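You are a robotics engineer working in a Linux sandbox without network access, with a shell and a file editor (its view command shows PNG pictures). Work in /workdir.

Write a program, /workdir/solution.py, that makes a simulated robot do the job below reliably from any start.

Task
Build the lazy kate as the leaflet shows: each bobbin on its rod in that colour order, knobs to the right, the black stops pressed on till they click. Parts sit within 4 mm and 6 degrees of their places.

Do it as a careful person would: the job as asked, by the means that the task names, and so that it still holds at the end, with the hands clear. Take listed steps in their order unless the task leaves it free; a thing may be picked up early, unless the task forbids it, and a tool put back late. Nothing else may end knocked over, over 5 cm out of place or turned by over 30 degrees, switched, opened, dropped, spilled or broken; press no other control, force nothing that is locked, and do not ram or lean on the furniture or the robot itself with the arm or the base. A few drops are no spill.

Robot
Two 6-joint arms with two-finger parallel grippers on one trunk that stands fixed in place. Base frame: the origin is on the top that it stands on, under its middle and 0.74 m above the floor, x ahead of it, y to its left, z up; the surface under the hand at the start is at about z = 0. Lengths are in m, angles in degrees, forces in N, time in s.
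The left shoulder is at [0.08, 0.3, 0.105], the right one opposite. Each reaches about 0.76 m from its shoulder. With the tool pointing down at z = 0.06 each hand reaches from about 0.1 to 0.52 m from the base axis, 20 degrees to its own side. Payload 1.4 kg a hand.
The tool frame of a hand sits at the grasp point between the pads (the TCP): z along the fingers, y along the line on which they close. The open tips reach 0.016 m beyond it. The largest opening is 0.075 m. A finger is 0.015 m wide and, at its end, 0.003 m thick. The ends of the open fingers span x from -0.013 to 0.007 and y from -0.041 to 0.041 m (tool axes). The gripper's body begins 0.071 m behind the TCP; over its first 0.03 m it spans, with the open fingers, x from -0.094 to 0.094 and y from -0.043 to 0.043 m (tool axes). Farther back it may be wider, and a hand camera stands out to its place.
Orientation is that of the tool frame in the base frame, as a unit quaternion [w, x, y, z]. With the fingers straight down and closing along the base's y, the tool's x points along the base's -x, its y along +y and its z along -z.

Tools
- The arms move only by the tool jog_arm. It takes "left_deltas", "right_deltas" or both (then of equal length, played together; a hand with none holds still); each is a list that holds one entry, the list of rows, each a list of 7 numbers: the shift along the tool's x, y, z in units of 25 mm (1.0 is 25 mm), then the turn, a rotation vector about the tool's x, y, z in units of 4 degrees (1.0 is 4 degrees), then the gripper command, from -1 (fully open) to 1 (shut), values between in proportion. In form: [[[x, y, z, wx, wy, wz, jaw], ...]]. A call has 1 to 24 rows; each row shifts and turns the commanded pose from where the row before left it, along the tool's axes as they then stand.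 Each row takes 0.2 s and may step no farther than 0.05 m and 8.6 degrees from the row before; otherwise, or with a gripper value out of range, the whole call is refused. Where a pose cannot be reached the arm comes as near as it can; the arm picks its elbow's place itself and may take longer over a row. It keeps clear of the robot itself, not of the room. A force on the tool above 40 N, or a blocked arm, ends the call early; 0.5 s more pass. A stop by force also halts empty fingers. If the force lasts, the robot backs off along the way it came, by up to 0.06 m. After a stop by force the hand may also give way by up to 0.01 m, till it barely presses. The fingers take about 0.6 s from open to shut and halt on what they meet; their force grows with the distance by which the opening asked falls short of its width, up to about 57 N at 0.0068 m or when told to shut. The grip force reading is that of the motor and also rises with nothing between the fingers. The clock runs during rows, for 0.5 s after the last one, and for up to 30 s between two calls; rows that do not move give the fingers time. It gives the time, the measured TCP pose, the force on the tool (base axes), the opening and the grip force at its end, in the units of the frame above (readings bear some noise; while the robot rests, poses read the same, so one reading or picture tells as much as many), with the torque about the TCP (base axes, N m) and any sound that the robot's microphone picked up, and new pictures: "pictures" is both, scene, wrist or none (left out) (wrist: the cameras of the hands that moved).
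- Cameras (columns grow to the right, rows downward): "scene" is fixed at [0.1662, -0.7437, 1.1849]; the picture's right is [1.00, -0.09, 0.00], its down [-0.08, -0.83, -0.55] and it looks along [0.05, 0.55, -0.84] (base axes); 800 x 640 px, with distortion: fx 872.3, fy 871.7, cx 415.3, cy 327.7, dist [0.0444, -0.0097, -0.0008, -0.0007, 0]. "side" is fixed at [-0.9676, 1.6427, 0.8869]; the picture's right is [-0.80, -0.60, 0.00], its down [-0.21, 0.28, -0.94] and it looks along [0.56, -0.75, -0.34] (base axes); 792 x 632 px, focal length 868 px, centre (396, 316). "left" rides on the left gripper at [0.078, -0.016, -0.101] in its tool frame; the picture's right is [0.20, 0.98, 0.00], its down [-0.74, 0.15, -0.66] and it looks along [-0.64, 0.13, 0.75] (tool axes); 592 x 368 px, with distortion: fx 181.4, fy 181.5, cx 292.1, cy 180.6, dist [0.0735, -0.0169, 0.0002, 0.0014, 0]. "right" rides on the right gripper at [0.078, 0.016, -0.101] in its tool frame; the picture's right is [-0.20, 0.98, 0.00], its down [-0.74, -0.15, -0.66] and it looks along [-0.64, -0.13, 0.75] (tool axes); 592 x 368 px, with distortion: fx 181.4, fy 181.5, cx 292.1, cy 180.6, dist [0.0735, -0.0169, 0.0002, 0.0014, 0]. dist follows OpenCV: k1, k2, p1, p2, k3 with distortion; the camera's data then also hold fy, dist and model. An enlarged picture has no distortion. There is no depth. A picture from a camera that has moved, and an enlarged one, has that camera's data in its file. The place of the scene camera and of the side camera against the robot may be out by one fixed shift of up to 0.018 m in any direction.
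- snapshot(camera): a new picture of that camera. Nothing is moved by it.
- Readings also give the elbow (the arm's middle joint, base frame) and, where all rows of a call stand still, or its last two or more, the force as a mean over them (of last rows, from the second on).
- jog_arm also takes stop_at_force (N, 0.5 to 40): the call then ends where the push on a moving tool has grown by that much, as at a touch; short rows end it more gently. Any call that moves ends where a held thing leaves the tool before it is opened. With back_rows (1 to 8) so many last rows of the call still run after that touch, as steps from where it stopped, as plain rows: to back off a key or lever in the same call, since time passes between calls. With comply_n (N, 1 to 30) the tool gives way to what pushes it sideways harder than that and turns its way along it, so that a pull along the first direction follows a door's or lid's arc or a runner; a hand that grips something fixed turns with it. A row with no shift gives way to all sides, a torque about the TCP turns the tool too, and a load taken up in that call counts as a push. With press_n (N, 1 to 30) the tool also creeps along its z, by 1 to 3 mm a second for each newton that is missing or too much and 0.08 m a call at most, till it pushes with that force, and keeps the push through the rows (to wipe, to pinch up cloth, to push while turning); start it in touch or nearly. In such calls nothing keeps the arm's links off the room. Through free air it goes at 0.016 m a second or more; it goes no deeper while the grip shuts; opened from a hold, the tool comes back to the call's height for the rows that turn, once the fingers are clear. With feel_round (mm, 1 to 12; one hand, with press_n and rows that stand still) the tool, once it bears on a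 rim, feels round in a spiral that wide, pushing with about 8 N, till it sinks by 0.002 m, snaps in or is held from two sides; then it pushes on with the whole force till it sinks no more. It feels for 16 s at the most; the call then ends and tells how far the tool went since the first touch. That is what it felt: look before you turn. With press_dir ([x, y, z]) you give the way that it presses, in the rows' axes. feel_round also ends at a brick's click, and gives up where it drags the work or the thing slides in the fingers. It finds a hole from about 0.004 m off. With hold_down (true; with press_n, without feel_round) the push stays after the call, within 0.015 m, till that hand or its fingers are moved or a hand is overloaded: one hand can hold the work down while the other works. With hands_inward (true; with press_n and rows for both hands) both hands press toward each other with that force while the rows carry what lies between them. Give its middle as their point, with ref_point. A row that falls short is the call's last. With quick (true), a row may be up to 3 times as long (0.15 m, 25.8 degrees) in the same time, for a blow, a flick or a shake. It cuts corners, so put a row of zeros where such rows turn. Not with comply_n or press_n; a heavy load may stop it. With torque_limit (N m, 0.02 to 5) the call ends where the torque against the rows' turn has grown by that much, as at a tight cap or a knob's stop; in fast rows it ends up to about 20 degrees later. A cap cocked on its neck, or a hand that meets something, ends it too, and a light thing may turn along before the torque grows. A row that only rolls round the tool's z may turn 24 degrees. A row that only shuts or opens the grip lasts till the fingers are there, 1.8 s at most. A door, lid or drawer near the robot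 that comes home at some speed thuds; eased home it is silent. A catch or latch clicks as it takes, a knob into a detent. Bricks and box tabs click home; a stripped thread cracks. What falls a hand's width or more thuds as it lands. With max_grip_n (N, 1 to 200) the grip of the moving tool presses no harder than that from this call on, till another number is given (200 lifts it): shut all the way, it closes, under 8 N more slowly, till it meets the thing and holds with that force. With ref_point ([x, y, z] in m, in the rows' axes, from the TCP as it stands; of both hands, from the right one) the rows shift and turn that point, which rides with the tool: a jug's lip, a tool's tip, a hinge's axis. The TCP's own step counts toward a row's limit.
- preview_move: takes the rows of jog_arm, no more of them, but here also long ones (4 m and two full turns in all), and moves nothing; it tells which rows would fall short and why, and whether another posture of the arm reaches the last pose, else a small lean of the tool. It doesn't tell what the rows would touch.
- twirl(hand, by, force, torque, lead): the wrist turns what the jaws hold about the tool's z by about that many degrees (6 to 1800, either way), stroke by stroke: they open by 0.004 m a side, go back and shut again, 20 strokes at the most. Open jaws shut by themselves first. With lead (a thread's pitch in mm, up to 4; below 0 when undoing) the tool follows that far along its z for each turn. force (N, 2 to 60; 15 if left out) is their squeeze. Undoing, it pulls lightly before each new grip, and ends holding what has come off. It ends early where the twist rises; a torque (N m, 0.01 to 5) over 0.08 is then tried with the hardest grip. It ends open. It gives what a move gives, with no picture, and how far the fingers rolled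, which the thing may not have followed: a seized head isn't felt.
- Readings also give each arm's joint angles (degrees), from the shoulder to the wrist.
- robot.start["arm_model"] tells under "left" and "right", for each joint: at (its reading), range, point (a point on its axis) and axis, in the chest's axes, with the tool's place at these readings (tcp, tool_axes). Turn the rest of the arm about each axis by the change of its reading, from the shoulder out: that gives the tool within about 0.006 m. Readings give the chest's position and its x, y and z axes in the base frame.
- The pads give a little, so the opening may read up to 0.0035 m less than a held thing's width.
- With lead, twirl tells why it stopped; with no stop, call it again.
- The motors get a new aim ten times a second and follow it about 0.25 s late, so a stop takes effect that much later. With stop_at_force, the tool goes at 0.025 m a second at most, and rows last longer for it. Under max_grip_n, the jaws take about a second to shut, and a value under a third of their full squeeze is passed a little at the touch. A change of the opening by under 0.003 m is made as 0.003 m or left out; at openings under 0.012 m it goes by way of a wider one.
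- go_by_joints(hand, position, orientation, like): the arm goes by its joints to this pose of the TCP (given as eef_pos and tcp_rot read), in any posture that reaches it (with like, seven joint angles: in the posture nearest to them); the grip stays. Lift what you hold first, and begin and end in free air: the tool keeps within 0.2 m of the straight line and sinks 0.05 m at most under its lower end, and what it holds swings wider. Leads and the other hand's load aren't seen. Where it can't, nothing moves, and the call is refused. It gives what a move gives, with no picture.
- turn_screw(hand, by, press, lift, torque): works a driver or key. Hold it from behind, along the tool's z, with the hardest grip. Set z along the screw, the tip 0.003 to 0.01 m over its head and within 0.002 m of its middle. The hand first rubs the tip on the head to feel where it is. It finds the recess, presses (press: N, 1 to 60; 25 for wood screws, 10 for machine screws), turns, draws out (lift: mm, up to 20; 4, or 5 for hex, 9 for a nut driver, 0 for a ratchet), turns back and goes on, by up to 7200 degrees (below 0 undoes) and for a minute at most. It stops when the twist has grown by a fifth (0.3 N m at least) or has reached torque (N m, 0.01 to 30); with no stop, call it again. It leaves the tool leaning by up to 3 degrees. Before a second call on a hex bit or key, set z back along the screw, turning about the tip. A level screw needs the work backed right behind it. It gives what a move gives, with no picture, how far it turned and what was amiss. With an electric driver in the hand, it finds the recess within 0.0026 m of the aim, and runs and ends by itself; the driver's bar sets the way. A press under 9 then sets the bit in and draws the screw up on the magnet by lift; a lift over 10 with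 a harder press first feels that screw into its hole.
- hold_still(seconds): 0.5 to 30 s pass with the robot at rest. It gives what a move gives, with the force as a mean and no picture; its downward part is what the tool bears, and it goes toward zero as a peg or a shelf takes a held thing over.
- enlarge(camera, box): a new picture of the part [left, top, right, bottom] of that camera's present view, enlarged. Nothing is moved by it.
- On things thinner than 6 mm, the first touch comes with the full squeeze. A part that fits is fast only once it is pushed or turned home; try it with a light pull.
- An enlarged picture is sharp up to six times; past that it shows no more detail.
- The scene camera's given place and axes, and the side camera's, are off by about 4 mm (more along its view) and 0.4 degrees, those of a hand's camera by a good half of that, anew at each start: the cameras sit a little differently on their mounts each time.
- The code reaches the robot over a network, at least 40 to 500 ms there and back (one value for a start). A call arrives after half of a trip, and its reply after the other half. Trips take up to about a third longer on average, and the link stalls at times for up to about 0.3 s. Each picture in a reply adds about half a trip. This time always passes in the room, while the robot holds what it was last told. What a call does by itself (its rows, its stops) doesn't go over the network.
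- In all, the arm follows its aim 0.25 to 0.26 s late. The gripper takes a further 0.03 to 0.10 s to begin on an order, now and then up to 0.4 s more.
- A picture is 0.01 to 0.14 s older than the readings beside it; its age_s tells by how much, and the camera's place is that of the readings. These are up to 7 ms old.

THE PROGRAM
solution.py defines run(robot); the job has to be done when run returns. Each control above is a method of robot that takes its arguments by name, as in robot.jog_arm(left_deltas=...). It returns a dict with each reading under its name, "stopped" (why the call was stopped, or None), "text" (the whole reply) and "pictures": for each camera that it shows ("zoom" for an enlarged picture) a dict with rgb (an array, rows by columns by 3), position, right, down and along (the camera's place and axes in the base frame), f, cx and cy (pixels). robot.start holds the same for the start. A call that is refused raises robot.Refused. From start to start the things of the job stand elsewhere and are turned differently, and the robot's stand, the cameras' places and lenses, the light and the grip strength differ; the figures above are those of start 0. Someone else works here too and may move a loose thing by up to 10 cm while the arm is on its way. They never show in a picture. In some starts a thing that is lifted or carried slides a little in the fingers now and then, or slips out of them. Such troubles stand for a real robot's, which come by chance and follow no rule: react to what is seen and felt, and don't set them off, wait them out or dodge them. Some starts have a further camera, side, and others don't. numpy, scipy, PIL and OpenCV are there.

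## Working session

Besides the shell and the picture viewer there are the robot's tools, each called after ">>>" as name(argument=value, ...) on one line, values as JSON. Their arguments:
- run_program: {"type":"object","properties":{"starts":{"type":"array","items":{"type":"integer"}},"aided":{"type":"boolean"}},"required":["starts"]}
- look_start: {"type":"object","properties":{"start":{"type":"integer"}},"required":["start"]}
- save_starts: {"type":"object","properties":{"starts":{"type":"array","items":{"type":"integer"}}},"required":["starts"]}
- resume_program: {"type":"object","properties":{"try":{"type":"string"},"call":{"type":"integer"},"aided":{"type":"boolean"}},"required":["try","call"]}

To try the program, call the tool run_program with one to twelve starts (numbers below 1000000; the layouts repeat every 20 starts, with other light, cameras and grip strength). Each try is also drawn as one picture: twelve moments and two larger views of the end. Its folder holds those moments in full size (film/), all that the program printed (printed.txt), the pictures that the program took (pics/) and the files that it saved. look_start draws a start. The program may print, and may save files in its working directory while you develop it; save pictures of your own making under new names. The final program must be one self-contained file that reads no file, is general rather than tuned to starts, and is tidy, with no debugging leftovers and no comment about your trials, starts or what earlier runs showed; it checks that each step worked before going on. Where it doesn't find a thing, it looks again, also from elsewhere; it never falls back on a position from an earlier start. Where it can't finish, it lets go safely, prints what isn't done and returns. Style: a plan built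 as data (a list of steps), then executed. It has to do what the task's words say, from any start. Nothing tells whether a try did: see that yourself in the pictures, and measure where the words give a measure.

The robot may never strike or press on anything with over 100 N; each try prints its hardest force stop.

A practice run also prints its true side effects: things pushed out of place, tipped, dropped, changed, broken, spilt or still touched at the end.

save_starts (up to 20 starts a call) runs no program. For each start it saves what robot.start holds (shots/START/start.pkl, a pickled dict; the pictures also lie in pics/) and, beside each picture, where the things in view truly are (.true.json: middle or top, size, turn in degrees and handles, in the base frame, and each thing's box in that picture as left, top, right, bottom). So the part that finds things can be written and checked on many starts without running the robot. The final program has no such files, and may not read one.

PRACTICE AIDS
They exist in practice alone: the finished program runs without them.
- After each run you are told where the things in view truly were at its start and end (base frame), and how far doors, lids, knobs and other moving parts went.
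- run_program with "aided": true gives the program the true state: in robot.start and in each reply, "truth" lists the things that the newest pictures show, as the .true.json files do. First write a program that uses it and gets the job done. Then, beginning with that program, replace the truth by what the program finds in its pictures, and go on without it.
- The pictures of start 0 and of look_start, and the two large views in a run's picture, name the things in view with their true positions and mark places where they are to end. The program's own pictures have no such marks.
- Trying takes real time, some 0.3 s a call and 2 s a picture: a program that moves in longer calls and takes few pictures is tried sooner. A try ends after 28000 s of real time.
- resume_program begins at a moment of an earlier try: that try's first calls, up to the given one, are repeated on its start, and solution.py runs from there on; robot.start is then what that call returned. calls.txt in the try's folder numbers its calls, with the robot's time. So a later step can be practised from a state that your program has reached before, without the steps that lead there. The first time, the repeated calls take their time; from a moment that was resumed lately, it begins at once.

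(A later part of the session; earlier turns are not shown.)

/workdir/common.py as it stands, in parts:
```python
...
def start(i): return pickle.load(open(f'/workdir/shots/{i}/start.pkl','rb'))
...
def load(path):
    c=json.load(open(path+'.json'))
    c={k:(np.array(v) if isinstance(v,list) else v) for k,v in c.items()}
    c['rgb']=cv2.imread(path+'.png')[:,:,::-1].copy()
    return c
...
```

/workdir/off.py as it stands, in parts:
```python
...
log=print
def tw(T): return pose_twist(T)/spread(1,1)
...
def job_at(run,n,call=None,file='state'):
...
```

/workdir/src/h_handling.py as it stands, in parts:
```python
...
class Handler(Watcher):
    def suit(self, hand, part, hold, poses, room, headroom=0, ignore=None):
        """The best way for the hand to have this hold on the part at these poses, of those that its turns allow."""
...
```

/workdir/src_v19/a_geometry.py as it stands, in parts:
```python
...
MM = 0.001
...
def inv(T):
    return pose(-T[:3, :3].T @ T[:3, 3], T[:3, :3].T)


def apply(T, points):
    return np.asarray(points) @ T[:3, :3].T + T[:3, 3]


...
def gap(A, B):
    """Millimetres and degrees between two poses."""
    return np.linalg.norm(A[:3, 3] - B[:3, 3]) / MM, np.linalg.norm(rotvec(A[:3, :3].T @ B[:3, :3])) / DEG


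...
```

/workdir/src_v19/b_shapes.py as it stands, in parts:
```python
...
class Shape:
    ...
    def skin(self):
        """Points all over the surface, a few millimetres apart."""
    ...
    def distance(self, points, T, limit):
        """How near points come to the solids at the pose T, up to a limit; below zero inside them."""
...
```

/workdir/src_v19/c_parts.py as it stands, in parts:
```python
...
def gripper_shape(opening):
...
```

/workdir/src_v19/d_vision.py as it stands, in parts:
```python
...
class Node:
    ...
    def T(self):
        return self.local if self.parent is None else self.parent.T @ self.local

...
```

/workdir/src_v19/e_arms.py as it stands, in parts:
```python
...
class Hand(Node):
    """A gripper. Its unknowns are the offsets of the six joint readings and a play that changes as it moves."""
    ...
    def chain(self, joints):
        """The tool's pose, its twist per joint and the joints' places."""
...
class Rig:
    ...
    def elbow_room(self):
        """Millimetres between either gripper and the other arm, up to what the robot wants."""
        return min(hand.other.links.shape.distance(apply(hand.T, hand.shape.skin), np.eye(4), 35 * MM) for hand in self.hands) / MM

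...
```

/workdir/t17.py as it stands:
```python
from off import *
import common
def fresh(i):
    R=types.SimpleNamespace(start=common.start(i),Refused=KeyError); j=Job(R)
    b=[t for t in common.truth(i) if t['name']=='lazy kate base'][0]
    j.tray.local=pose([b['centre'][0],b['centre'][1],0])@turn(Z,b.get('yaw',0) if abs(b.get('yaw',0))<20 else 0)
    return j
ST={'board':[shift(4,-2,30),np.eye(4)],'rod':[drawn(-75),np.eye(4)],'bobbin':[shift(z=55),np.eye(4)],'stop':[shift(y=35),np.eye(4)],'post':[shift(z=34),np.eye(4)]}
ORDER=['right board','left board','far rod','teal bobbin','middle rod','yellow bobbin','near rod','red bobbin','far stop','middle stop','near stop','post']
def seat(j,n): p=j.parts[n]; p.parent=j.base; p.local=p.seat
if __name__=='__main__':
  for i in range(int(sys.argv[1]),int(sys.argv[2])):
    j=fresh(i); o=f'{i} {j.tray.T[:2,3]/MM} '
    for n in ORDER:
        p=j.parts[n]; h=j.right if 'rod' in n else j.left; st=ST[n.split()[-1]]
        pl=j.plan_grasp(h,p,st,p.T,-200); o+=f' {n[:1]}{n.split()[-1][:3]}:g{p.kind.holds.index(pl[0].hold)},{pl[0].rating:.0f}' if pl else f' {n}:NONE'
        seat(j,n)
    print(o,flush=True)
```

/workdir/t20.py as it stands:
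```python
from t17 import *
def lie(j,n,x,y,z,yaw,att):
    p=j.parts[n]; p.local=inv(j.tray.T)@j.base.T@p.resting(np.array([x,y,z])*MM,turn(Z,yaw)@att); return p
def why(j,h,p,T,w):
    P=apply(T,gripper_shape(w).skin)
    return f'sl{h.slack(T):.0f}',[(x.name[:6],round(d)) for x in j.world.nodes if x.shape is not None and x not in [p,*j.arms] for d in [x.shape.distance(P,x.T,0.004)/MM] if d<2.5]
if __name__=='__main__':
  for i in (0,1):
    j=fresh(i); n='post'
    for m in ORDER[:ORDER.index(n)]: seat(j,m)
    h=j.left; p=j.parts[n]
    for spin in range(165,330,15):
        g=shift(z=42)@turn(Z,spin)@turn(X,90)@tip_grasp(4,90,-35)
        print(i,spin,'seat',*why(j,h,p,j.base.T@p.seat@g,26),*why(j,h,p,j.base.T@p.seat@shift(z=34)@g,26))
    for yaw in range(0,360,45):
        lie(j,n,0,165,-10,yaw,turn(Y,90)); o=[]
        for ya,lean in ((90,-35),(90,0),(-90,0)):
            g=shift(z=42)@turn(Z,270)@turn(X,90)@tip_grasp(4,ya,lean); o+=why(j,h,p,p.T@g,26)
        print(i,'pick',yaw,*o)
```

>>> resume_program(try="020_start129", call=206, aided=true)

```text
start 129: the program ran to its end; ended at 865 s after 187 calls; force stops 0; side effects: none; picture: runs/023_start129/film.png
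truly, at the start (base frame, m): kate side board middle [0.317, 0.44, 0.039], turned -90.0 degrees; kate side board middle [0.317, 0.5, 0.039], turned -90.0 degrees; red plying bobbin middle [0.411, 0.27, 0.035], turned 0.0 degrees; bobbin rod middle [0.242, -0.208, 0.027], turned -178.0 degrees; yellow plying bobbin middle [0.231, 0.27, 0.035], turned 0.0 degrees; bobbin rod middle [0.317, -0.208, 0.027], turned -178.0 degrees; teal plying bobbin middle [0.321, 0.27, 0.035], turned 0.0 degrees; bobbin rod middle [0.392, -0.208, 0.027], turned -178.0 degrees; yarn guide post middle [0.407, 0.37, 0.054], turned -90.0 degrees; rod stop middle [0.219, 0.37, 0.019], turned 0.0 degrees; rod stop middle [0.274, 0.37, 0.019], turned 0.0 degrees; rod stop middle [0.329, 0.37, 0.019], turned 0.0 degrees; cream napkin middle [0.327, -0.442, 0.022], its own corners [[0.408, -0.372, 0.001], [0.369, -0.493, 0.001], [0.342, -0.557, 0.001], [0.297, -0.387, 0.045]], 24% lying open; lazy kate base middle [0.315, 0.105, 0.018], turned -90.0 degrees; lazy kate kit board middle [0.317, 0.105, 0.014], turned -90.0 degrees; lazy kate leaflet middle [0.615, 0.065, 0.133], turned -101.0 degrees
truly, at the end (base frame, m): kate side board middle [0.327, 0.054, 0.047], turned -90.0 degrees; kate side board middle [0.326, 0.104, 0.059], turned 90.0 degrees; red plying bobbin middle [0.411, 0.27, 0.035], turned 0.0 degrees; bobbin rod middle [0.24, -0.207, 0.027], turned 179.0 degrees; yellow plying bobbin middle [0.231, 0.269, 0.035], turned 0.0 degrees; bobbin rod middle [0.315, -0.207, 0.027], turned 179.0 degrees; teal plying bobbin middle [0.321, 0.27, 0.035], turned 0.0 degrees; bobbin rod middle [0.39, -0.207, 0.027], turned 179.0 degrees; yarn guide post middle [0.411, 0.375, 0.054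], turned -75.0 degrees; rod stop middle [0.219, 0.37, 0.019], turned 1.0 degrees; rod stop middle [0.277, 0.389, 0.018], turned 53.0 degrees; rod stop middle [0.327, 0.379, 0.019], turned 14.0 degrees; lazy kate base middle [0.315, 0.105, 0.018], turned -90.0 degrees; lazy kate kit board middle [0.317, 0.105, 0.014], turned -90.0 degrees; cream napkin middle [0.327, -0.442, 0.022], its own corners [[0.408, -0.372, 0.001], [0.369, -0.493, 0.001], [0.342, -0.557, 0.001], [0.297, -0.387, 0.045]], 24% lying open; lazy kate leaflet middle [0.615, 0.065, 0.133], turned -101.0 degrees
stand the left board in its slot: stopped in row 24 (left hand): the held thing left the tool; the commanded pose is now the measured one
stand the left board in its slot: stopped in row 1 (left hand): the held thing left the tool; the commanded pose is now the measured one
stand the left board in its slot: the left hand didn't get to its goal
stand the left board in its slot: the left hand didn't get to its goal
stand the left board in its slot: the left hand didn't get to its goal
NOT DONE from stand the left board in its slot
```

>>> resume_program(try="020_start130", call=48, aided=true)

```text
start 130: the program ran to its end; ended at 897 s after 467 calls; force stops 0; side effects: none; picture: runs/024_start130/film.png
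truly, at the start (base frame, m): kate side board middle [0.317, 0.29, 0.039], turned -90.0 degrees; kate side board middle [0.317, 0.35, 0.039], turned -90.0 degrees; red plying bobbin middle [0.411, 0.12, 0.035], turned 0.0 degrees; bobbin rod middle [0.242, -0.358, 0.027], turned -178.0 degrees; yellow plying bobbin middle [0.231, 0.12, 0.035], turned 0.0 degrees; bobbin rod middle [0.317, -0.358, 0.027], turned -178.0 degrees; teal plying bobbin middle [0.321, 0.12, 0.035], turned 0.0 degrees; bobbin rod middle [0.392, -0.358, 0.027], turned -178.0 degrees; yarn guide post middle [0.407, 0.22, 0.054], turned -90.0 degrees; rod stop middle [0.219, 0.22, 0.019], turned 0.0 degrees; rod stop middle [0.274, 0.22, 0.019], turned 0.0 degrees; rod stop middle [0.329, 0.22, 0.019], turned 0.0 degrees; yellow t-shirt middle [0.286, 0.53, 0.032], its own corners (two of the hem, then the upper outer ends) [[0.29, 0.451, 0.001], [0.282, 0.523, 0.001], [0.384, 0.579, 0.001], [0.209, 0.475, 0.001]], the middle of its top edge [0.308, 0.614, 0.005], 20% lying open; lazy kate base middle [0.315, -0.045, 0.018], turned -90.0 degrees; lazy kate leaflet middle [0.585, -0.071, 0.133], turned -91.0 degrees; lazy kate kit board middle [0.317, -0.045, 0.014], turned -90.0 degrees
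truly, at the end (base frame, m): kate side board middle [0.326, -0.094, 0.047], turned -90.0 degrees; kate side board middle [0.326, 0.007, 0.047], turned -90.0 degrees; red plying bobbin middle [0.257, -0.041, 0.057], turned 0.0 degrees; bobbin rod middle [0.394, -0.05, 0.059], turned -180.0 degrees; yellow plying bobbin middle [0.325, -0.042, 0.057], turned 0.0 degrees; bobbin rod middle [0.325, -0.048, 0.059], turned 180.0 degrees; teal plying bobbin middle [0.394, -0.045, 0.057], turned 0.0 degrees; bobbin rod middle [0.257, -0.048, 0.059], turned 180.0 degrees; yarn guide post middle [0.411, 0.216, 0.054], turned -91.0 degrees; rod stop middle [0.257, 0.026, 0.059], turned 0.0 degrees; rod stop middle [0.326, 0.026, 0.059], turned 0.0 degrees; lazy kate base middle [0.314, -0.044, 0.018], turned -90.0 degrees; lazy kate kit board middle [0.317, -0.045, 0.014], turned -90.0 degrees; lazy kate leaflet middle [0.585, -0.071, 0.133], turned -91.0 degrees; cream napkin middle [0.327, -0.592, 0.022], its own corners [[0.408, -0.522, 0.001], [0.369, -0.643, 0.001], [0.342, -0.707, 0.001], [0.297, -0.537, 0.045]], 24% lying open; yellow t-shirt middle [0.286, 0.53, 0.032], its own corners (two of the hem, then the upper outer ends) [[0.29, 0.451, 0.001], [0.282, 0.523, 0.001], [0.384, 0.579, 0.001], [0.209, 0.475, 0.001]], the middle of its top edge [0.308, 0.614, 0.005], 20% lying open
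plant the guide post: the right hand has no free way
plant the guide post: the right hand has no free way
plant the guide post: the right hand has no free way
plant the guide post: the right hand has no free way
plant the guide post: the right hand has no free way
NOT DONE from plant the guide post
```

```bash
cd /workdir; for r in 021_start122 022_start126 023_start129 024_start130; do echo == $r; grep -E "resumed|MISCHIEF|LOST|sought|WAY|approach|set down|SETBACK|STOP|checkpoint" runs/$r/log.txt | cut -c1-210; done
```

```text
== 021_start122
resumed 020_start122 123 264.1 265.5
WAY [('left', 77, 62, 12, -15)] [ 12.   22.1  16.  -90.   -0.    0. ]
approach left board [(80, 88), (218, 248)] [0.7 0.5]
set down left board [-1.5 -8.8  0.9  0.1  0.1 -0.1] 8.605063409729746
set down left board [-2.4 -8.2  0.3 -0.5  0.1 -0.1] 8.16227495687382
set down left board [-2.1 -8.6 -0.3 -0.   0.1  0. ] 8.672763942358005
WAY [('right', 5, 62, 0, 12), ('left', 24, 12, 0, 12)] [ 0. 97. 21.  0.  0.  0.]
approach left board [(64, 84), (124, 149)] [2.5 0.4]
approach left board [(69, 92), (119, 152)] [0.9 0.1]
set down left board [-2.1 -0.2 -0.7 -0.  -0.1 -0.1] -0.633542630968896
approach left board [(95, 114), (152, 182)] [0.7 0.3]
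=== checkpoint 236 2 stand the left board in its slot t=462.2 real=780
== 022_start126
resumed 020_start126 51 110.8 117.1
WAY [('left', 103, 62, 12, -13)] [ 12.   -0.1  16.   87.8 -23.5 -23.5]
approach right board [(68, 79), (247, 273)] [0.5 0.2]
set down right board [   2.3    9.5    0.9    0.2    0.1 -179.1] 8.002973568899217
set down right board [ -1.    7.5  -0.8  -0.1  -0.2 179.9] 7.725958445294827
set down right board [   1.     8.4    3.1    0.5   -0.2 -179.9] 8.222653293343338
WAY [('left', 7, 62, 0, 12), ('right', 24, 12, 0, 12)] [12.  0. 41.  0.  0.  0.]
approach right board [(82, 84), (141, 153)] [2.2 0.7]
approach right board [(77, 92), (126, 153)] [1.3 0.3]
set down right board [-1.8  0.2  0.3  0.7  0.   0.1] 0.2468676596009689
approach right board [(81, 92), (137, 145)] [1.6 0.4]
=== checkpoint 158 1 stand the right board in its slot t=318.4 real=556
approach left board [(76, 91), (121, 148)] [0.2 0.3]
=== checkpoint 198 2 stand the left board in its slot t=389.0 real=733
== 023_start129
resumed 020_start129 206 424.3 424.4
#207 t=431.9  STOP[stopped in row 24 (left hand): the held thing left the tool; the commanded pose is now the measured one] | l24 at [303.3 364.8 190.2] off [0. 0. 0. 0. 0. 0.] F [ 1.   1.4 -0.3] w 0.0 <heard: 
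SETBACK stand the left board in its slot stopped in row 24 (left hand): the held thing left the tool; the commanded pose is now the measured one
LOST left board [303.3 364.8 190.2] False
sought left board [323.  360.6  33.5] [323.5 361.2  32.9] [-0.98, 0.19, 0.0] -0.69 0.8243670886075949
WAY [('left', 18, 12, 0, -1), ('right', 19, 62, 0, 12)] [12.  21.9 16.  90.  -0.  -0. ]
approach left board [(85, 112), (155, 183)] [0.9 0.4]
approach left board [(94, 111), (161, 188)] [0.7 0.3]
set down left board [-1.8  1.8 -0.5  0.8  0.1  0.5] 1.3831527220712208
WAY [('left', 3, 62, 0, 12), ('right', 24, 12, 0, 12)] [ -30. -125.   21.    0.    0.    0.]
approach left board [(71, 93), (100, 143)] [2.2 2.2]
#285 t=619.4  STOP[stopped in row 1 (left hand): the held thing left the tool; the commanded pose is now the measured one] | l13 at [320.2 128.   78.3] off [0. 0. 0. 0. 0. 0.] F [-0.6  0.8 -1.4] w 0.0
SETBACK stand the left board in its slot stopped in row 1 (left hand): the held thing left the tool; the commanded pose is now the measured one
LOST left board [320.2 128.   78.3] False
sought left board [319.1 128.8  34.6] [320.7 128.3  33.7] [-1.0, -0.01, 0.0] 0.0 0.7938288920056101
WAY [('right', 57, 62, 0, 12), ('left', 0, 12, 0, 12)] [12.  0. 41.  0.  0.  0.]
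approach left board [(65, 80), (71, 140)] [0.9 0.3]
#323 t=742.3  | r24 at [237.8 120.6 145.1] off [0. 0. 0. 0. 0. 0.] F [1.  2.3 0. ] w 61.5 <right hand out of reach, approached as far as the arm can: row 14 (row 14: joint 6 at its end (1 is at the shoulder); s
approach left board [(89, 106), (130, 164)] [1.1 0.5]
set down left board [-0.5 -0.9  0.1 -0.4 -0.4  0. ] 0.12721159195309972
approach left board [(73, 106), (125, 171)] [0.7 0.6]
#362 t=814.3  | r9 at [329.8 -37.5 131.4] off [0. 0. 0. 0. 0. 0.] F [-3.8 -3.5 -2.9] w 4.2 <right hand out of reach, approached as far as the arm can: row 8 (row 8: the arm would meet the other arm; short by 0.
#363 t=815.6  | r3 at [329.8 -37.5 131.5] off [0. 0. 0. 0. 0. 0.] F [-3.2 -2.1 -2.3] w 4.2 <right hand out of reach, approached as far as the arm can: row 2 (row 2: the arm would meet the other arm; short by 0.
#364 t=818.0  | l22 at [308.  108.1 103.2] off [0. 0. 0. 0. 0. 0.] F [-0.1  0.8 -3. ] w 11.7 <left hand out of reach, approached as far as the arm can: row 1 (row 1: the arm would meet the other arm; short by 0
#365 t=820.7  | l17 at [308.1 108.  103.3] off [0. 0. 0. 0. 0. 0.] F [-0.9  0.5 -2.7] w 11.7 <left hand out of reach, approached as far as the arm can: row 1 (row 1: the arm would meet the other arm; short by 0
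SETBACK stand the left board in its slot the left hand didn't get to its goal
#366 t=822.4  | r3 at [330.  -37.4 131.6] off [0. 0. 0. 0. 0. 0.] F [-1.2 -2.1 -1.4] w 4.2 <right hand out of reach, approached as far as the arm can: row 2 (row 2: the arm would meet the other arm; short by 0.
#367 t=823.7  | r3 at [330.  -37.3 131.6] off [0. 0. 0. 0. 0. 0.] F [-1.2 -1.6 -0.4] w 4.2 <right hand out of reach, approached as far as the arm can: row 2 (row 2: the arm would meet the other arm; short by 0.
#368 t=826.7  | l17 at [308.3 107.9 103.5] off [0. 0. 0. 0. 0. 0.] F [ 0.1 -1.  -0.5] w 11.7 <left hand out of reach, approached as far as the arm can: row 1 (row 1: the arm would meet the other arm; short by 0
#369 t=829.9  | l17 at [308.3 107.9 103.6] off [0. 0. 0. 0. 0. 0.] F [ 0.7  0.5 -1. ] w 11.7 <left hand out of reach, approached as far as the arm can: row 1 (row 1: the arm would meet the other arm; short by 0
SETBACK stand the left board in its slot the left hand didn't get to its goal
#370 t=831.4  | r3 at [330.1 -37.2 131.5] off [0. 0. 0. 0. 0. 0.] F [-1.2 -0.6 -0.1] w 4.2 <right hand out of reach, approached as far as the arm can: row 2 (row 2: the arm would meet the other arm; short by 0.
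#371 t=832.8  | r3 at [330.1 -37.2 131.5] off [0. 0. 0. 0. 0. 0.] F [-0.7 -1.2  0.1] w 4.2 <right hand out of reach, approached as far as the arm can: row 2 (row 2: the arm would meet the other arm; short by 0.
#372 t=836.0  | l17 at [308.3 108.  103.9] off [0. 0. 0. 0. 0. 0.] F [ 0.7 -0.9 -0.3] w 11.7 <left hand out of reach, approached as far as the arm can: row 1 (row 1: the arm would meet the other arm; short by 0
#373 t=839.1  | l17 at [308.3 108.  103.9] off [0. 0. 0. 0. 0. 0.] F [ 0.1  0.  -1.7] w 11.7 <left hand out of reach, approached as far as the arm can: row 1 (row 1: the arm would meet the other arm; short by 0
SETBACK stand the left board in its slot the left hand didn't get to its goal
=== checkpoint 373 1 failed t=839.1 real=1271
set down left board [-0.2 -0.8 -0.6 -0.3 -0.4 -0. ] -0.6830797321365628
#388 t=852.5  | l5 at [307.2 107.6 110.6] off [0. 0. 0. 0. 0. 0.] F [-0.8  0.3 -2. ] w 23.7 <left hand out of reach, approached as far as the arm can: row 5 (row 5: the arm would meet the other arm; short by 0.
#389 t=854.4  | l17 at [307.3 107.8 111.1] off [0. 0. 0. 0. 0. 0.] F [ 0.6 -1.4 -1.1] w 5.4 <left hand out of reach, approached as far as the arm can: row 1 (row 1: the arm would meet the other arm; short by 0.
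#390 t=855.5  | l17 at [307.3 107.8 111.1] off [0. 0. 0. 0. 0. 0.] F [ 1.5 -1.  -0.6] w 5.4 <left hand out of reach, approached as far as the arm can: row 1 (row 1: the arm would meet the other arm; short by 0.
== 024_start130
resumed 020_start130 48 106.7 108.6
WAY [('left', 40, 12, 0, -13)] [12.  0. 41.  0.  0.  0.]
approach right board [(55, 66), (111, 132)] [0.6 0.6]
set down right board [-0.4 -0.7  2.  -0.6 -0.3  0.2] 1.6403427535819775
approach right board [(78, 95), (133, 155)] [2.4 0.6]
=== checkpoint 108 1 stand the right board in its slot t=202.7 real=306
approach left board [(69, 89), (112, 140)] [0.4 0.1]
=== checkpoint 142 2 stand the left board in its slot t=267.9 real=462
approach far rod [(71, 76), (131, 143)] [0.9 0.8]
=== checkpoint 166 3 start the far rod t=302.3 real=526
approach teal bobbin [(89, 110), (170, 213)] [2.5 1.7]
=== checkpoint 205 4 thread the teal bobbin t=362.3 real=731
=== checkpoint 222 5 push the far rod home t=381.3 real=793
approach middle rod [(46, 52), (142, 157)] [1.3 0. ]
=== checkpoint 245 6 start the middle rod t=416.8 real=863
approach yellow bobbin [(92, 110), (153, 216)] [0.3 0.3]
=== checkpoint 273 7 thread the yellow bobbin t=460.3 real=979
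=== checkpoint 288 8 push the middle rod home t=479.2 real=1037
approach near rod [(44, 51), (152, 160)] [0.8 0.2]
=== checkpoint 310 9 start the near rod t=508.0 real=1090
approach red bobbin [(88, 111), (173, 214)] [0.3 0.2]
=== checkpoint 340 10 thread the red bobbin t=562.5 real=1221
=== checkpoint 357 11 push the near rod home t=582.6 real=1288
approach far rod [(32, 37), (94, 114)] [0.6 0.7]
approach far stop [(6, 35), (14, 139)] [1.2 0.4]
sought far stop [350.1 263.1  12.4] [351.  261.9  14.8] [0.03, -1.0, 0.0] 0.78 0.6612903225806451
approach far stop [(22, 30), (105, 122)] [1.5 0.3]
=== checkpoint 418 12 press the far stop on t=692.1 real=1597
approach middle rod [(33, 39), (97, 117)] [1.  1.1]
approach middle stop [(30, 34), (113, 137)] [0.5 0.8]
=== checkpoint 451 13 press the middle stop on t=740.9 real=1726
approach near rod [(33, 38), (96, 117)] [0.6 0.3]
approach near stop [(27, 35), (115, 141)] [0.2 1. ]
=== checkpoint 485 14 press the near stop on t=786.5 real=1847
approach post [(17, 34), (28, 99)] [1.9 0.6]
sought post [416.4 216.9  43.3] [417.9 215.4  51.1] [0.12, -0.11, 0.99] 0.99 0.6549520766773163
WAY [('right', 1, 12, 0, 12)] [ -29.9 -125.   -10.     0.     0.     0. ]
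SETBACK plant the guide post the right hand has no free way
WAY [('right', 1, 12, 0, 12)] [ -29.9 -125.   -10.     0.     0.     0. ]
SETBACK plant the guide post the right hand has no free way
WAY [('right', 1, 12, 0, 12)] [ -29.9 -125.   -10.     0.     0.     0. ]
SETBACK plant the guide post the right hand has no free way
WAY [('right', 1, 12, 0, 12)] [ -29.9 -125.   -10.     0.     0.     0. ]
SETBACK plant the guide post the right hand has no free way
WAY [('right', 1, 12, 0, 12)] [ -29.9 -125.   -10.     0.     0.     0. ]
SETBACK plant the guide post the right hand has no free way
=== checkpoint 513 14 failed t=861.9 real=2026
```

```bash
cd /workdir && grep -E "^#(28[0-5]|35[5-9]|36[0-5]) " runs/023_start129/log.txt | cut -c1-560; grep -c "meet the other arm" runs/*/log.txt | grep -v ":0"; ls runs/023_start129/film runs/023_start129/looks | tr '\n' ' '
```

```text
#280 t=609.6  | l1 at [318.1 129.3  49.6] off [-0.4 -1.   1.   0.   0.2 -0.1] F [-3.5  2.4 -1. ] w 75.0
#281 t=610.8  | l2 at [318.5 129.4  49.4] off [-0.  -0.9  0.8 -0.1  0.2  0.1] F [-1.  -0.7  1.8] w 61.2
#282 t=612.2  | l4 at [319.5 128.6  73.8] off [ 1.1 -0.8 -1.5 -0.1 -0.1  0.1] F [ 1.8 -1.3 -1.4] w 62.1
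#284 fit 1.4s surprise 2.7 bas:77/80,317/340 rigboa:97/97,218/252 lefboa:93/123,16/269 midsto:15/38 pos:27/49
#284 fit 0.5s surprise 7.0 lefboa:6/128,190/219
#284 fit 0.3s surprise 5.2 lefboa:54/120,60/217
#284 fit 0.3s surprise 4.3 lefboa:65/124,57/238
#284 fit 0.4s surprise 4.4 lefboa:64/121,60/241
#284 fit 0.6s surprise 4.7 lefboa:54/137,103/296
#284 fit 0.5s surprise 3.5 lefboa:42/132,12/287
#284 fit 0.4s surprise 4.8 lefboa:45/131,15/287
#284 fit 0.3s surprise 7.8 lefboa:42/131,307/335
#284 fit 0.4s surprise 5.8 lefboa:46/128,303/334
#285 t=619.4  STOP[stopped in row 1 (left hand): the held thing left the tool; the commanded pose is now the measured one] | l13 at [320.2 128.   78.3] off [0. 0. 0. 0. 0. 0.] F [-0.6  0.8 -1.4] w 0.0
#355 fit 1.8s surprise 2.2 bas:89/130,141/203 rigboa:75/77,121/127 lefboa:73/106,125/171 midsto:12/23 pos:23/29,29/43
#355 fit 0.6s surprise 0.3 lefboa:78/116,125/182
#355 fit 0.3s surprise 1.0 lefboa:54/85,86/136
#355 fit 0.3s surprise 0.8 lefboa:56/93,91/150
#355 fit 0.3s surprise 0.6 lefboa:56/97,98/154
#355 fit 0.4s surprise 1.3 lefboa:60/99,96/159
#355 fit 0.4s surprise 0.7 lefboa:66/99,101/161
#355 fit 0.2s surprise 0.9 lefboa:63/100,105/159
#355 fit 0.2s surprise 0.9 
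#355 fit 0.2s surprise 1.0 
#355 fit 0.3s surprise 0.4 lefboa:73/107,126/169
#355 fit 0.3s surprise 0.5 lefboa:60/90,105/148
#355 fit 0.3s surprise 0.8 lefboa:57/95,95/158
#355 fit 0.3s surprise 1.6 lefboa:46/98,71/162
#355 fit 0.2s surprise 0.4 lefboa:45/91,71/148
#355 fit 0.3s surprise 1.9 lefboa:42/86,71/144
#355 fit 0.1s surprise 2.2 lefboa:39/91,57/150
#355 fit 0.1s surprise 0.4 lefboa:26/78,49/130
#355 fit 0.1s surprise 0.9 lefboa:28/75,48/125
#356 t=803.8  | l7 at [307.2 108.   79.7] off [-1.4 -0.4  2.6 -0.1  0.5 -0.2] F [-0.6  0.   1.7] w 26.7
#357 t=804.5  | l1 at [308.5 108.   75.9] off [-1.4 -0.7  1.5 -0.2  0.4 -0.3] F [-2.7  1.8 -1. ] w 26.7
#358 t=805.7  | l2 at [308.7 108.1  76.1] off [-1.2 -0.7  1.7 -0.1  0.3 -0.4] F [ 1.5 -1.   1.3] w 11.7
#359 t=807.1  | l4 at [308.8 108.5 101.2] off [ 0.2  0.5 -0.9  0.2  0.2  0. ] F [ 1.5 -0.7 -2.8] w 11.7
#361 fit 1.9s surprise 2.7 bas:124/182,381/403 rigboa:100/115,211/231 lefboa:144/151,189/198 midsto:8/23
#362 t=814.3  | r9 at [329.8 -37.5 131.4] off [0. 0. 0. 0. 0. 0.] F [-3.8 -3.5 -2.9] w 4.2 <right hand out of reach, approached as far as the arm can: row 8 (row 8: the arm would meet the other arm; short by 0.017 m and 6.0 degrees)>
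#363 t=815.6  | r3 at [329.8 -37.5 131.5] off [0. 0. 0. 0. 0. 0.] F [-3.2 -2.1 -2.3] w 4.2 <right hand out of reach, approached as far as the arm can: row 2 (row 2: the arm would meet the other arm; short by 0.018 m and 7.0 degrees)>
#364 t=818.0  | l22 at [308.  108.1 103.2] off [0. 0. 0. 0. 0. 0.] F [-0.1  0.8 -3. ] w 11.7 <left hand out of reach, approached as far as the arm can: row 1 (row 1: the arm would meet the other arm; short by 0.019 m and 0.0 degrees)>
#365 t=820.7  | l17 at [308.1 108.  103.3] off [0. 0. 0. 0. 0. 0.] F [-0.9  0.5 -2.7] w 11.7 <left hand out of reach, approached as far as the arm can: row 1 (row 1: the arm would meet the other arm; short by 0.02 m and 0.0 degrees)>
runs/009_start13/log.txt:24
runs/010_start13/log.txt:1
runs/011_start0/log.txt:11
runs/011_start1/log.txt:1
runs/011_start10/log.txt:1
runs/011_start4/log.txt:1
runs/023_start129/log.txt:15
runs/023_start129/film: 00_0s.png 01_28s.png 02_64s.png 03_102s.png 04_157s.png 05_198s.png 06_289s.png 07_376s.png 08_450s.png 09_554s.png 10_704s.png 11_865s.png  runs/023_start129/looks: look_210.pkl look_213.pkl look_216.pkl look_218.pkl look_222.pkl look_225.pkl look_228.pkl look_230.pkl look_234.pkl look_240.pkl look_245.pkl look_248.pkl look_256.pkl look_278.pkl look_284.pkl look_288.pkl look_291.pkl look_294.pkl look_296.pkl look_300.pkl look_303.pkl look_306.pkl look_308.pkl look_314.pkl look_322.pkl look_327.pkl look_330.pkl look_336.pkl look_355.pkl look_361.pkl 
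```

View /workdir/runs/023_start129/film.png

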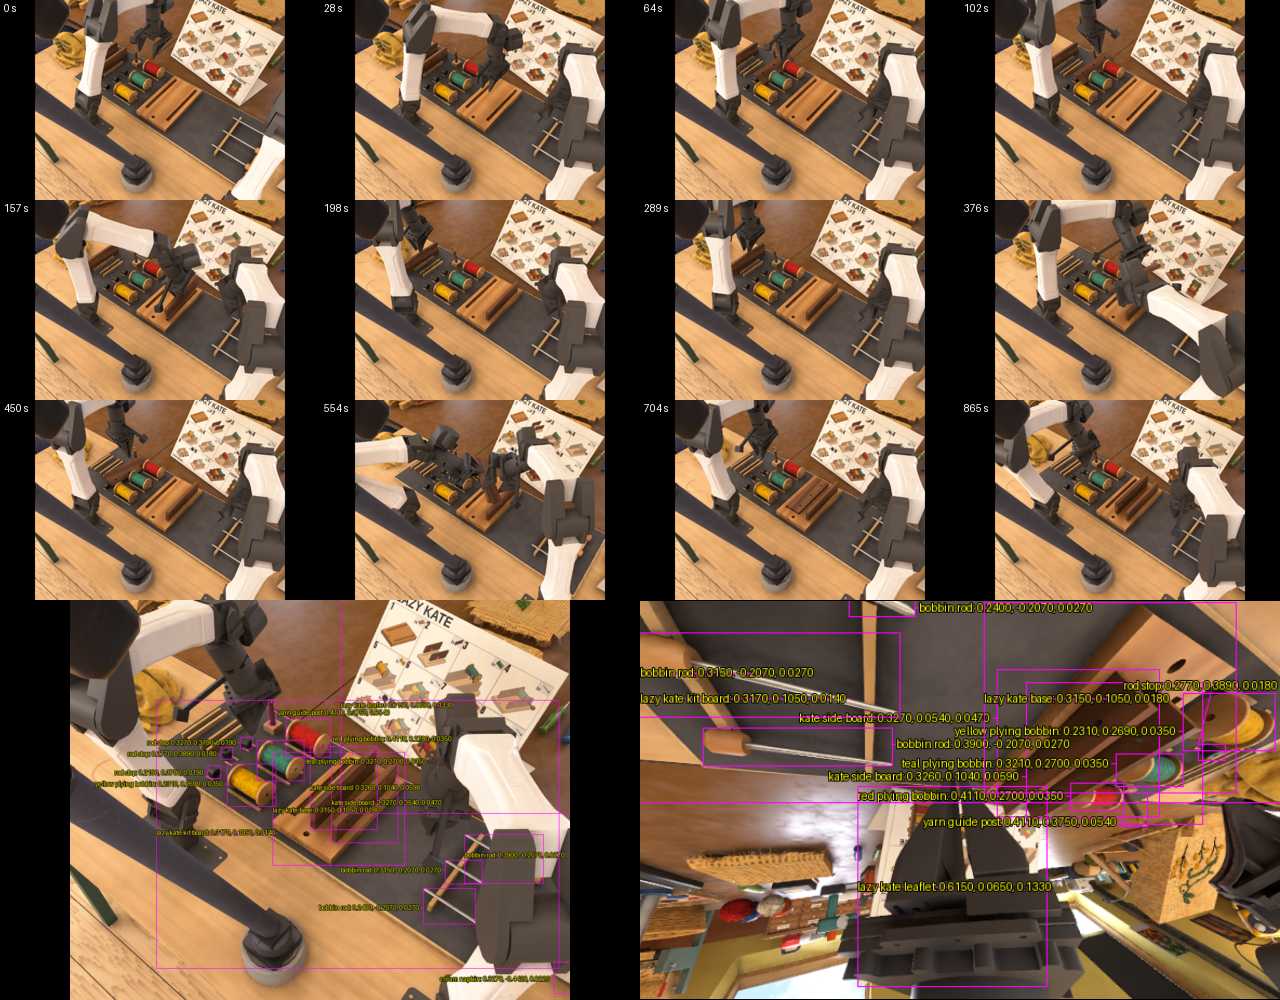

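```bash
cd /workdir && for r in 020_start129 021_start122 022_start126 023_start129; do echo == $r; grep -E "^#[0-9]+ t=.* w (5[5-9]|6[0-9])\.|WAY" runs/$r/log.txt | sed -E 's/ t=[0-9.]+ //; s/ at .* w / w /' | cut -c1-60 | tr '\n' ';'; echo; done; cat > t25.py <<'E'
from off import *
j=job_at('023_start129',373)
L,R=j.hands
print(j.elbow_room(), [R.shape.distance(apply(L.T,L.shape.skin),R.T,0.1)/MM], R.links.shape.distance(L.links.shape.skin,np.eye(4),0.1)/MM)
print(tw(L.T),tw(R.T)); 
for h in j.hands: print(h.chain(h.joints)[2]/MM, np.degrees(h.joints))
P=apply(L.T,L.shape.skin); Q=apply(R.T,R.shape.skin)
from scipy.spatial import cKDTree
d,i=cKDTree(P).query(Q); k=d.argmin(); print(d[k]/MM, L.shape.skin[i[k]]/MM, R.shape.skin[k]/MM)
j=job_at('024_start130',513); p=j.parts['post']; print(tw(inv(j.tray.T@p.cradle)@p.T), gap(p.T,j.tray.T@p.cradle))
from t20 import why,ST
for hold in p.kind.holds:
    t=j.suit(j.left,p,hold,[p.T],3,62); print(t.rating,why(j,j.left,p,p.T@t.grasp,26), j.suit(j.left,p,hold,[j.base.T@p.seat@s for s in ST['post']],2).rating)
E
export OMP_NUM_THREADS=1 OPENBLAS_NUM_THREADS=1; python3 t25.py; ls runs/024_start130/fit | tail -22
```

```text
== 020_start129
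WAY [('left', 2, 12), ('right', 19, 12)] [12.  21.9 16.  90.;#138 | r2 w 60.9;#144 | r19 w 60.9;#145 | r3 w 60.9;#146 | r1 w 60.9;#147 | r1 w 60.9;#148 | r1 w 60.9;#149 | r1 w 60.9;#150 | r1 w 60.9;#151 | r1 w 60.9;#152 | r1 w 60.9;#153 | r1 w 60.9;#154 | r1 w 60.9;#155 | r1 w 60.9;WAY [('left', 3, 12), ('right', 24, 12)] [ -30. -125.   21. ;#164 | l2 w 61.2;#165 | l5 w 61.2;#168 | l13 w 61.2;
== 021_start122
WAY [('left', 77, 62, 12, -15)] [ 12.   22.1  16.  -90.   -0;#131 | l2 w 61.6;#132 | l4 w 61.6;#135 | l10 w 61.6;#136 | l3 w 61.6;#137 | l1 w 61.6;#138 | l1 w 61.6;#139 | l1 w 61.6;#140 | l1 w 61.6;#141 | l1 w 61.6;#142 | l1 w 61.6;#143 | l1 w 61.6;#144 | l1 w 61.6;#145 | l2 w 61.6;#146 | l1 w 61.6;#147 | l1 w 61.6;#148 | l1 w 61.6;#149 | l1 w 61.6;#150 | l1 w 61.6;#151 | l1 w 61.6;#152 | l1 w 61.6;#153 | l2 w 61.6;#154 | l1 w 61.6;#155 | l1 w 61.6;#156 | l1 w 61.6;#157 | l1 w 61.6;#158 | l1 w 61.6;#159 | l1 w 61.6;WAY [('right', 5, 62, 0, 12), ('left', 24, 12, 0, 12)] [ 0. ;#168 | r2 w 61.1;#169 | r4 w 61.1;#172 | r17 w 61.1;
== 022_start126
WAY [('left', 103, 62, 12, -13)] [ 12.   -0.1  16.   87.8 -2;#57 | l2 w 61.3;#58 | l4 w 61.3;#61 | l13 w 61.3;#62 | l3 w 61.3;#63 | l1 w 61.3;#64 | l1 w 61.3;#65 | l1 w 61.3;#66 | l1 w 61.3;#67 | l1 w 61.3;#68 | l1 w 61.3;#69 | l1 w 61.3;#70 | l2 w 61.3;#71 | l1 w 61.3;#72 | l1 w 61.3;#73 | l1 w 61.3;#74 | l1 w 61.3;#75 | l1 w 61.3;#76 | l1 w 61.3;#77 | l1 w 61.3;#78 | l2 w 61.3;#79 | l1 w 61.3;#80 | l1 w 61.3;#81 | l1 w 61.3;#82 | l1 w 61.3;#83 | l1 w 61.3;#84 | l1 w 61.3;#85 | l1 w 61.3;#86 | l1 w 61.3;#87 | l1 w 61.3;WAY [('left', 7, 62, 0, 12), ('right', 24, 12, 0, 12)] [12. ;#95 | l2 w 61.1;#96 | l4 w 61.1;#99 | l15 w 61.1;
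== 023_start129
WAY [('left', 18, 12, 0, -1), ('right', 19, 62, 0, 12)] [12.;#252 | r2 w 60.9;#259 | r15 w 60.9;#260 | r3 w 60.9;#261 | r1 w 60.9;#262 | r1 w 60.9;#263 | r1 w 60.9;#264 | r1 w 60.9;#265 | r1 w 60.9;#266 | r1 w 60.9;#267 | r1 w 60.9;#268 | r1 w 60.9;#269 | r1 w 60.9;#270 | r1 w 60.9;#271 | r1 w 60.9;#272 | r1 w 60.9;WAY [('left', 3, 62, 0, 12), ('right', 24, 12, 0, 12)] [ -30;#281 | l2 w 61.2;#282 | l4 w 62.1;WAY [('right', 57, 62, 0, 12), ('left', 0, 12, 0, 12)] [12. ;#319 | r2 w 61.5;#320 | r4 w 61.5;#323 | r24 w 61.5 <right hand out of reach, approached as fa;#324 | r24 w 61.5;#325 | r12 w 61.5;
17.812528986033833 [np.float64(16.079467022293304)] 15.434399001488574
[308.3 108.  103.9  -0.4 165.    0.6] [330.1 -37.2 131.5 -63.2 148.9   8.8]
[[ 60.  300.   64.1]
 [ 75.7 287.6 105. ]
 [ 97.1 270.8 367.6]
 [294.8 115.3 349.5]
 [339.1  80.4 287.3]
 [318.9 103.1 243.9]] [ 38.2   5.9 102.   58.   98.8  38.9]
[[  60.  -300.    64.1]
 [  74.2 -286.   105. ]
 [ 121.8 -239.3  360.5]
 [ 301.3  -62.9  376.6]
 [ 346.4  -18.4  321.7]
 [ 329.9  -36.1  274.6]] [44.5 14.6 85.5 58.9 91.5 -3.5]
18.613836972021467 [-67.4 -46.  -86. ] [-98.  46. -58.]
[-0.7  0.4  0.3  6.5  6.8 -0.4] (np.float64(0.887963502182507), np.float64(9.433768928911222))
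-101.10835599403458 ('sl14', []) 12.0
-99.54593729807424 ('sl15', []) 12.0
-103.69976215468714 ('sl11', []) 12.0
-106.9436756588623 ('sl8', []) 6.55889493140763
459_1left.png
466_0left.png
466_1scene.png
469_0left.png
469_1left.png
471_0left.png
475_0left.png
475_0left_r.png
485_0left.png
485_1right.png
488_0left.png
488_0left_r.png
488_1left.png
488_1left_r.png
491_0left.png
494_0left.png
497_0left.png
499_0scene.png
503_0left.png
506_0left.png
509_0left.png
511_0scene.png
```

```bash
cd /workdir && cat > t26.py <<'E'
from off import *
import re
def body(sh): return sh.skin[sh.skin[:,2]<-0.05]
G=gripper_shape(20); Bd=body(G)
for run in sys.argv[1:]:
    try: rec=pickle.load(open(f'runs/{run}/rec.pkl','rb'))
    except Exception: continue
    met={int(l[1:].split()[0]) for l in open(f'runs/{run}/log.txt') if 'meet the other arm' in l}
    cur={}; out=[]
    for r in rec:
        cur[r['side']]=r['reading']
        if len(cur)==2 and gap(cur['left'],cur['right'])[0]<260:
            d=min(G.distance(apply(cur['left'],Bd),cur['right'],0.06),G.distance(apply(cur['right'],Bd),cur['left'],0.06))/MM
            out.append((round(d),r['n'],r['n'] in met))
    print(run,'free',sorted({(d,n) for d,n,m in out if not m})[:3],'met',sorted({d for d,n,m in out if m}))
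E
export OMP_NUM_THREADS=1 OPENBLAS_NUM_THREADS=1; python3 t26.py 009_start13 010_start13 011_start0 011_start1 011_start10 011_start4 023_start129 020_start129 021_start122 022_start126 024_start130 $(cd runs; ls -d 015_* 014_start{42,49,53,57,64,79} 013_start{21,29,30,33,36})
```

```text
010_start13 free [(2, 314), (2, 321), (3, 319)] met [2]
011_start0 free [(12, 20), (13, 21), (18, 31)] met [18, 20, 23]
011_start1 free [(1, 123), (5, 40), (9, 122)] met [23]
011_start10 free [(11, 41), (16, 32), (20, 27)] met [26]
011_start4 free [(3, 261), (5, 114), (5, 117)] met [23]
023_start129 free [(29, 331), (30, 332), (30, 333)] met [13, 14, 15]
020_start129 free [(23, 81), (27, 71), (27, 178)] met []
021_start122 free [(45, 181), (45, 182), (46, 179)] met []
022_start126 free [(40, 107), (40, 108), (41, 106)] met []
024_start130 free [(7, 414), (7, 415), (7, 422)] met []
013_start21 free [(5, 199), (5, 203), (8, 140)] met []
013_start29 free [(2, 257), (3, 190), (3, 194)] met []
013_start30 free [(4, 137), (8, 316), (8, 351)] met []
013_start33 free [(6, 278), (7, 131), (7, 377)] met []
013_start36 free [(6, 266), (8, 126), (8, 198)] met []
014_start42 free [(8, 393), (9, 281), (9, 394)] met []
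014_start49 free [(3, 216), (4, 212), (4, 282)] met []
014_start53 free [(5, 131), (6, 350), (6, 351)] met []
014_start57 free [(4, 180), (4, 184), (6, 119)] met []
014_start64 free [(6, 390), (6, 391), (7, 206)] met []
014_start79 free [(3, 290), (3, 291), (6, 293)] met []
015_start101 free [(4, 136), (11, 131), (11, 135)] met []
015_start102 free [(8, 400), (8, 401), (12, 129)] met []
015_start103 free [(6, 143), (7, 367), (7, 387)] met []
015_start104 free [(7, 217), (7, 290), (9, 146)] met []
015_start105 free [(1, 249), (2, 120), (2, 186)] met []
015_start106 free [(7, 203), (7, 363), (8, 119)] met []
015_start107 free [(3, 287), (4, 222), (4, 226)] met []
015_start108 free [(4, 261), (4, 265), (8, 315)] met []
015_start109 free [(2, 366), (3, 154), (3, 158)] met []
015_start34 free [(2, 298), (4, 228), (5, 145)] met []
015_start61 free [(5, 191), (5, 195), (5, 196)] met []
015_start74 free [(1, 306), (2, 235), (5, 160)] met []
```

```bash
cd /workdir && cat > t26.py <<'E'
from off import *
for run in sys.argv[1:]:
    try: rec=pickle.load(open(f'runs/{run}/rec.pkl','rb'))
    except Exception: continue
    st=pickle.load(open(f'runs/{run}/start.pkl','rb')); H={s:Hand(s,st) for s in ('left','right')}
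    met={int(l[1:].split()[0]) for l in open(f'runs/{run}/log.txt') if 'meet the other arm' in l}
    cur={}; out=[]
    for r in rec:
        T,_,P=H[r['side']].chain(r['joints']); P=np.vstack([P[2:],T[:3,3]-0.075*T[:3,2]])
        cur[r['side']]=np.array([np.linspace(a,b,12) for a,b in zip(P,P[1:])])
        if len(cur)==2:
            D=np.linalg.norm(cur['left'][:,None,:,None]-cur['right'][None,:,None,:],axis=-1).min((2,3))/MM
            out.append((r['n'],r['n'] in met,D))
    F=np.array([D for n,m,D in out if not m]).min(0).round().astype(int)
    print(run,'free',F.tolist())
    last=None
    for n,m,D in out:
        if m and (last is None or np.abs(D-last).max()>8): print('    met',n,D.round().astype(int).tolist()); last=D
E
export OMP_NUM_THREADS=1 OPENBLAS_NUM_THREADS=1; python3 t26.py 010_start13 011_start0 011_start1 011_start10 011_start4 023_start129 020_start129 021_start122 022_start126 024_start130 $(cd runs; ls -d 015_* 014_start{42,49,53,57,64,79} )
```

```text
010_start13 free [[201, 168, 168, 197], [200, 146, 146, 165], [210, 146, 146, 159], [220, 157, 155, 159]]
    met 323 [[209, 174, 174, 200], [208, 152, 152, 169], [217, 152, 152, 161], [225, 161, 159, 161]]
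011_start0 free [[153, 132, 132, 152], [145, 100, 96, 98], [145, 100, 96, 98], [192, 150, 140, 138]]
    met 32 [[179, 157, 157, 167], [174, 124, 115, 116], [178, 124, 115, 116], [226, 173, 155, 155]]
    met 51 [[155, 132, 132, 152], [153, 102, 98, 101], [163, 102, 98, 101], [211, 154, 142, 140]]
    met 56 [[150, 134, 134, 159], [144, 93, 92, 99], [150, 93, 92, 99], [197, 142, 135, 135]]
011_start1 free [[170, 167, 169, 173], [143, 119, 112, 112], [143, 119, 112, 112], [192, 160, 147, 147]]
    met 35 [[174, 167, 169, 173], [163, 127, 112, 112], [165, 127, 112, 112], [216, 175, 153, 153]]
011_start10 free [[173, 168, 170, 172], [149, 127, 117, 117], [149, 127, 117, 117], [196, 168, 153, 153]]
    met 36 [[174, 168, 170, 172], [167, 133, 117, 117], [171, 133, 117, 117], [221, 182, 157, 157]]
011_start4 free [[183, 164, 164, 172], [156, 123, 121, 121], [156, 123, 121, 121], [194, 165, 156, 156]]
    met 35 [[187, 164, 164, 172], [183, 134, 124, 124], [188, 134, 124, 124], [234, 183, 163, 162]]
023_start129 free [[206, 200, 203, 256], [255, 217, 217, 203], [255, 212, 212, 180], [264, 206, 206, 158]]
    met 362 [[180, 145, 145, 172], [172, 106, 106, 117], [174, 106, 106, 117], [215, 148, 143, 144]]
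020_start129 free [[162, 157, 157, 162], [146, 112, 107, 100], [147, 112, 107, 100], [199, 157, 145, 125]]
021_start122 free [[248, 223, 223, 233], [227, 185, 185, 190], [227, 185, 185, 190], [259, 213, 193, 152]]
022_start126 free [[223, 220, 220, 221], [200, 180, 174, 174], [200, 180, 174, 174], [246, 219, 210, 150]]
024_start130 free [[204, 206, 209, 209], [153, 153, 151, 151], [153, 153, 151, 151], [194, 181, 180, 180]]
014_start42 free [[216, 216, 221, 225], [161, 158, 165, 175], [161, 158, 165, 175], [197, 180, 180, 185]]
014_start49 free [[220, 176, 176, 198], [171, 145, 145, 157], [171, 145, 145, 157], [203, 166, 166, 177]]
014_start53 free [[212, 173, 173, 193], [171, 146, 146, 156], [171, 146, 146, 156], [204, 165, 165, 179]]
014_start57 free [[204, 177, 177, 191], [161, 144, 145, 156], [161, 144, 145, 156], [198, 167, 167, 177]]
014_start64 free [[205, 184, 184, 198], [155, 149, 150, 158], [155, 149, 150, 158], [191, 174, 174, 177]]
014_start79 free [[224, 201, 201, 226], [165, 157, 158, 170], [165, 157, 158, 170], [199, 170, 170, 176]]
015_start101 free [[224, 223, 223, 225], [193, 173, 170, 170], [193, 173, 170, 170], [239, 212, 206, 182]]
015_start102 free [[214, 214, 219, 223], [158, 155, 164, 174], [158, 155, 164, 174], [194, 177, 177, 182]]
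015_start103 free [[209, 209, 219, 224], [153, 151, 157, 170], [153, 151, 157, 170], [195, 171, 171, 181]]
015_start104 free [[204, 186, 186, 199], [153, 148, 151, 157], [153, 148, 151, 157], [189, 175, 173, 175]]
015_start105 free [[206, 206, 210, 219], [148, 146, 156, 167], [148, 146, 156, 167], [184, 164, 164, 172]]
015_start106 free [[202, 202, 218, 221], [151, 147, 156, 164], [151, 147, 156, 164], [196, 170, 170, 184]]
015_start107 free [[197, 197, 208, 217], [138, 136, 150, 161], [138, 136, 150, 160], [176, 165, 165, 166]]
015_start108 free [[204, 204, 209, 218], [150, 144, 151, 166], [150, 144, 151, 166], [186, 164, 164, 174]]
015_start109 free [[217, 176, 176, 197], [168, 143, 143, 160], [168, 143, 143, 160], [199, 160, 160, 175]]
015_start34 free [[194, 209, 215, 215], [164, 169, 155, 155], [164, 169, 155, 155], [214, 203, 189, 178]]
015_start61 free [[212, 212, 222, 222], [154, 154, 160, 167], [154, 154, 160, 167], [194, 172, 172, 180]]
015_start74 free [[190, 210, 219, 219], [161, 171, 159, 159], [161, 171, 159, 159], [212, 202, 190, 177]]
```

```bash
cd /workdir && cat > t26.py <<'E'
from off import *
for run in sys.argv[1:]:
    try: rec=pickle.load(open(f'runs/{run}/rec.pkl','rb'))
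    except Exception: continue
    st=pickle.load(open(f'runs/{run}/start.pkl','rb')); H={s:Hand(s,st) for s in ('left','right')}
    met={int(l[1:].split()[0]) for l in open(f'runs/{run}/log.txt') if 'meet the other arm' in l}
    cur={}; out=[]
    for r in rec:
        cur[r['side']]=H[r['side']].chain(r['joints'])[2]
        if len(cur)==2:
            out.append((round(np.linalg.norm(cur['left'][3:,None]-cur['right'][3:],axis=-1).min()/MM),r['n'] in met))
    print(run,'free',min(d for d,m in out if not m),'met',sorted({d for d,m in out if m}))
E
export OMP_NUM_THREADS=1 OPENBLAS_NUM_THREADS=1; python3 t26.py 010_start13 011_start0 011_start1 011_start10 011_start4 023_start129 020_start129 021_start122 022_start126 024_start130 $(cd runs; ls -d 015_* 014_* 013_*) | tr '\n' ';'
```

```text
010_start13 free 146 met [152];011_start0 free 98 met [93, 101, 115, 116];011_start1 free 112 met [112];011_start10 free 117 met [117];011_start4 free 121 met [124];023_start129 free 212 met [105, 106];020_start129 free 108 met [];021_start122 free 185 met [];022_start126 free 174 met [];024_start130 free 151 met [];013_start21 free 154 met [];013_start23 free 151 met [];013_start29 free 140 met [];013_start30 free 153 met [];013_start33 free 143 met [];013_start34 free 144 met [];013_start35 free 162 met [];013_start36 free 153 met [];013_start38 free 153 met [];013_start54 free 153 met [];014_start23 free 147 met [];014_start34 free 153 met [];014_start42 free 161 met [];014_start46 free 166 met [];014_start49 free 145 met [];014_start50 free 156 met [];014_start53 free 146 met [];014_start57 free 145 met [];014_start61 free 167 met [];014_start64 free 150 met [];014_start74 free 153 met [];014_start79 free 158 met [];015_start101 free 170 met [];015_start102 free 158 met [];015_start103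 free 153 met [];015_start104 free 151 met [];015_start105 free 148 met [];015_start106 free 151 met [];015_start107 free 138 met [];015_start108 free 150 met [];015_start109 free 143 met [];015_start34 free 155 met [];015_start61 free 154 met [];015_start74 free 159 met [];
```

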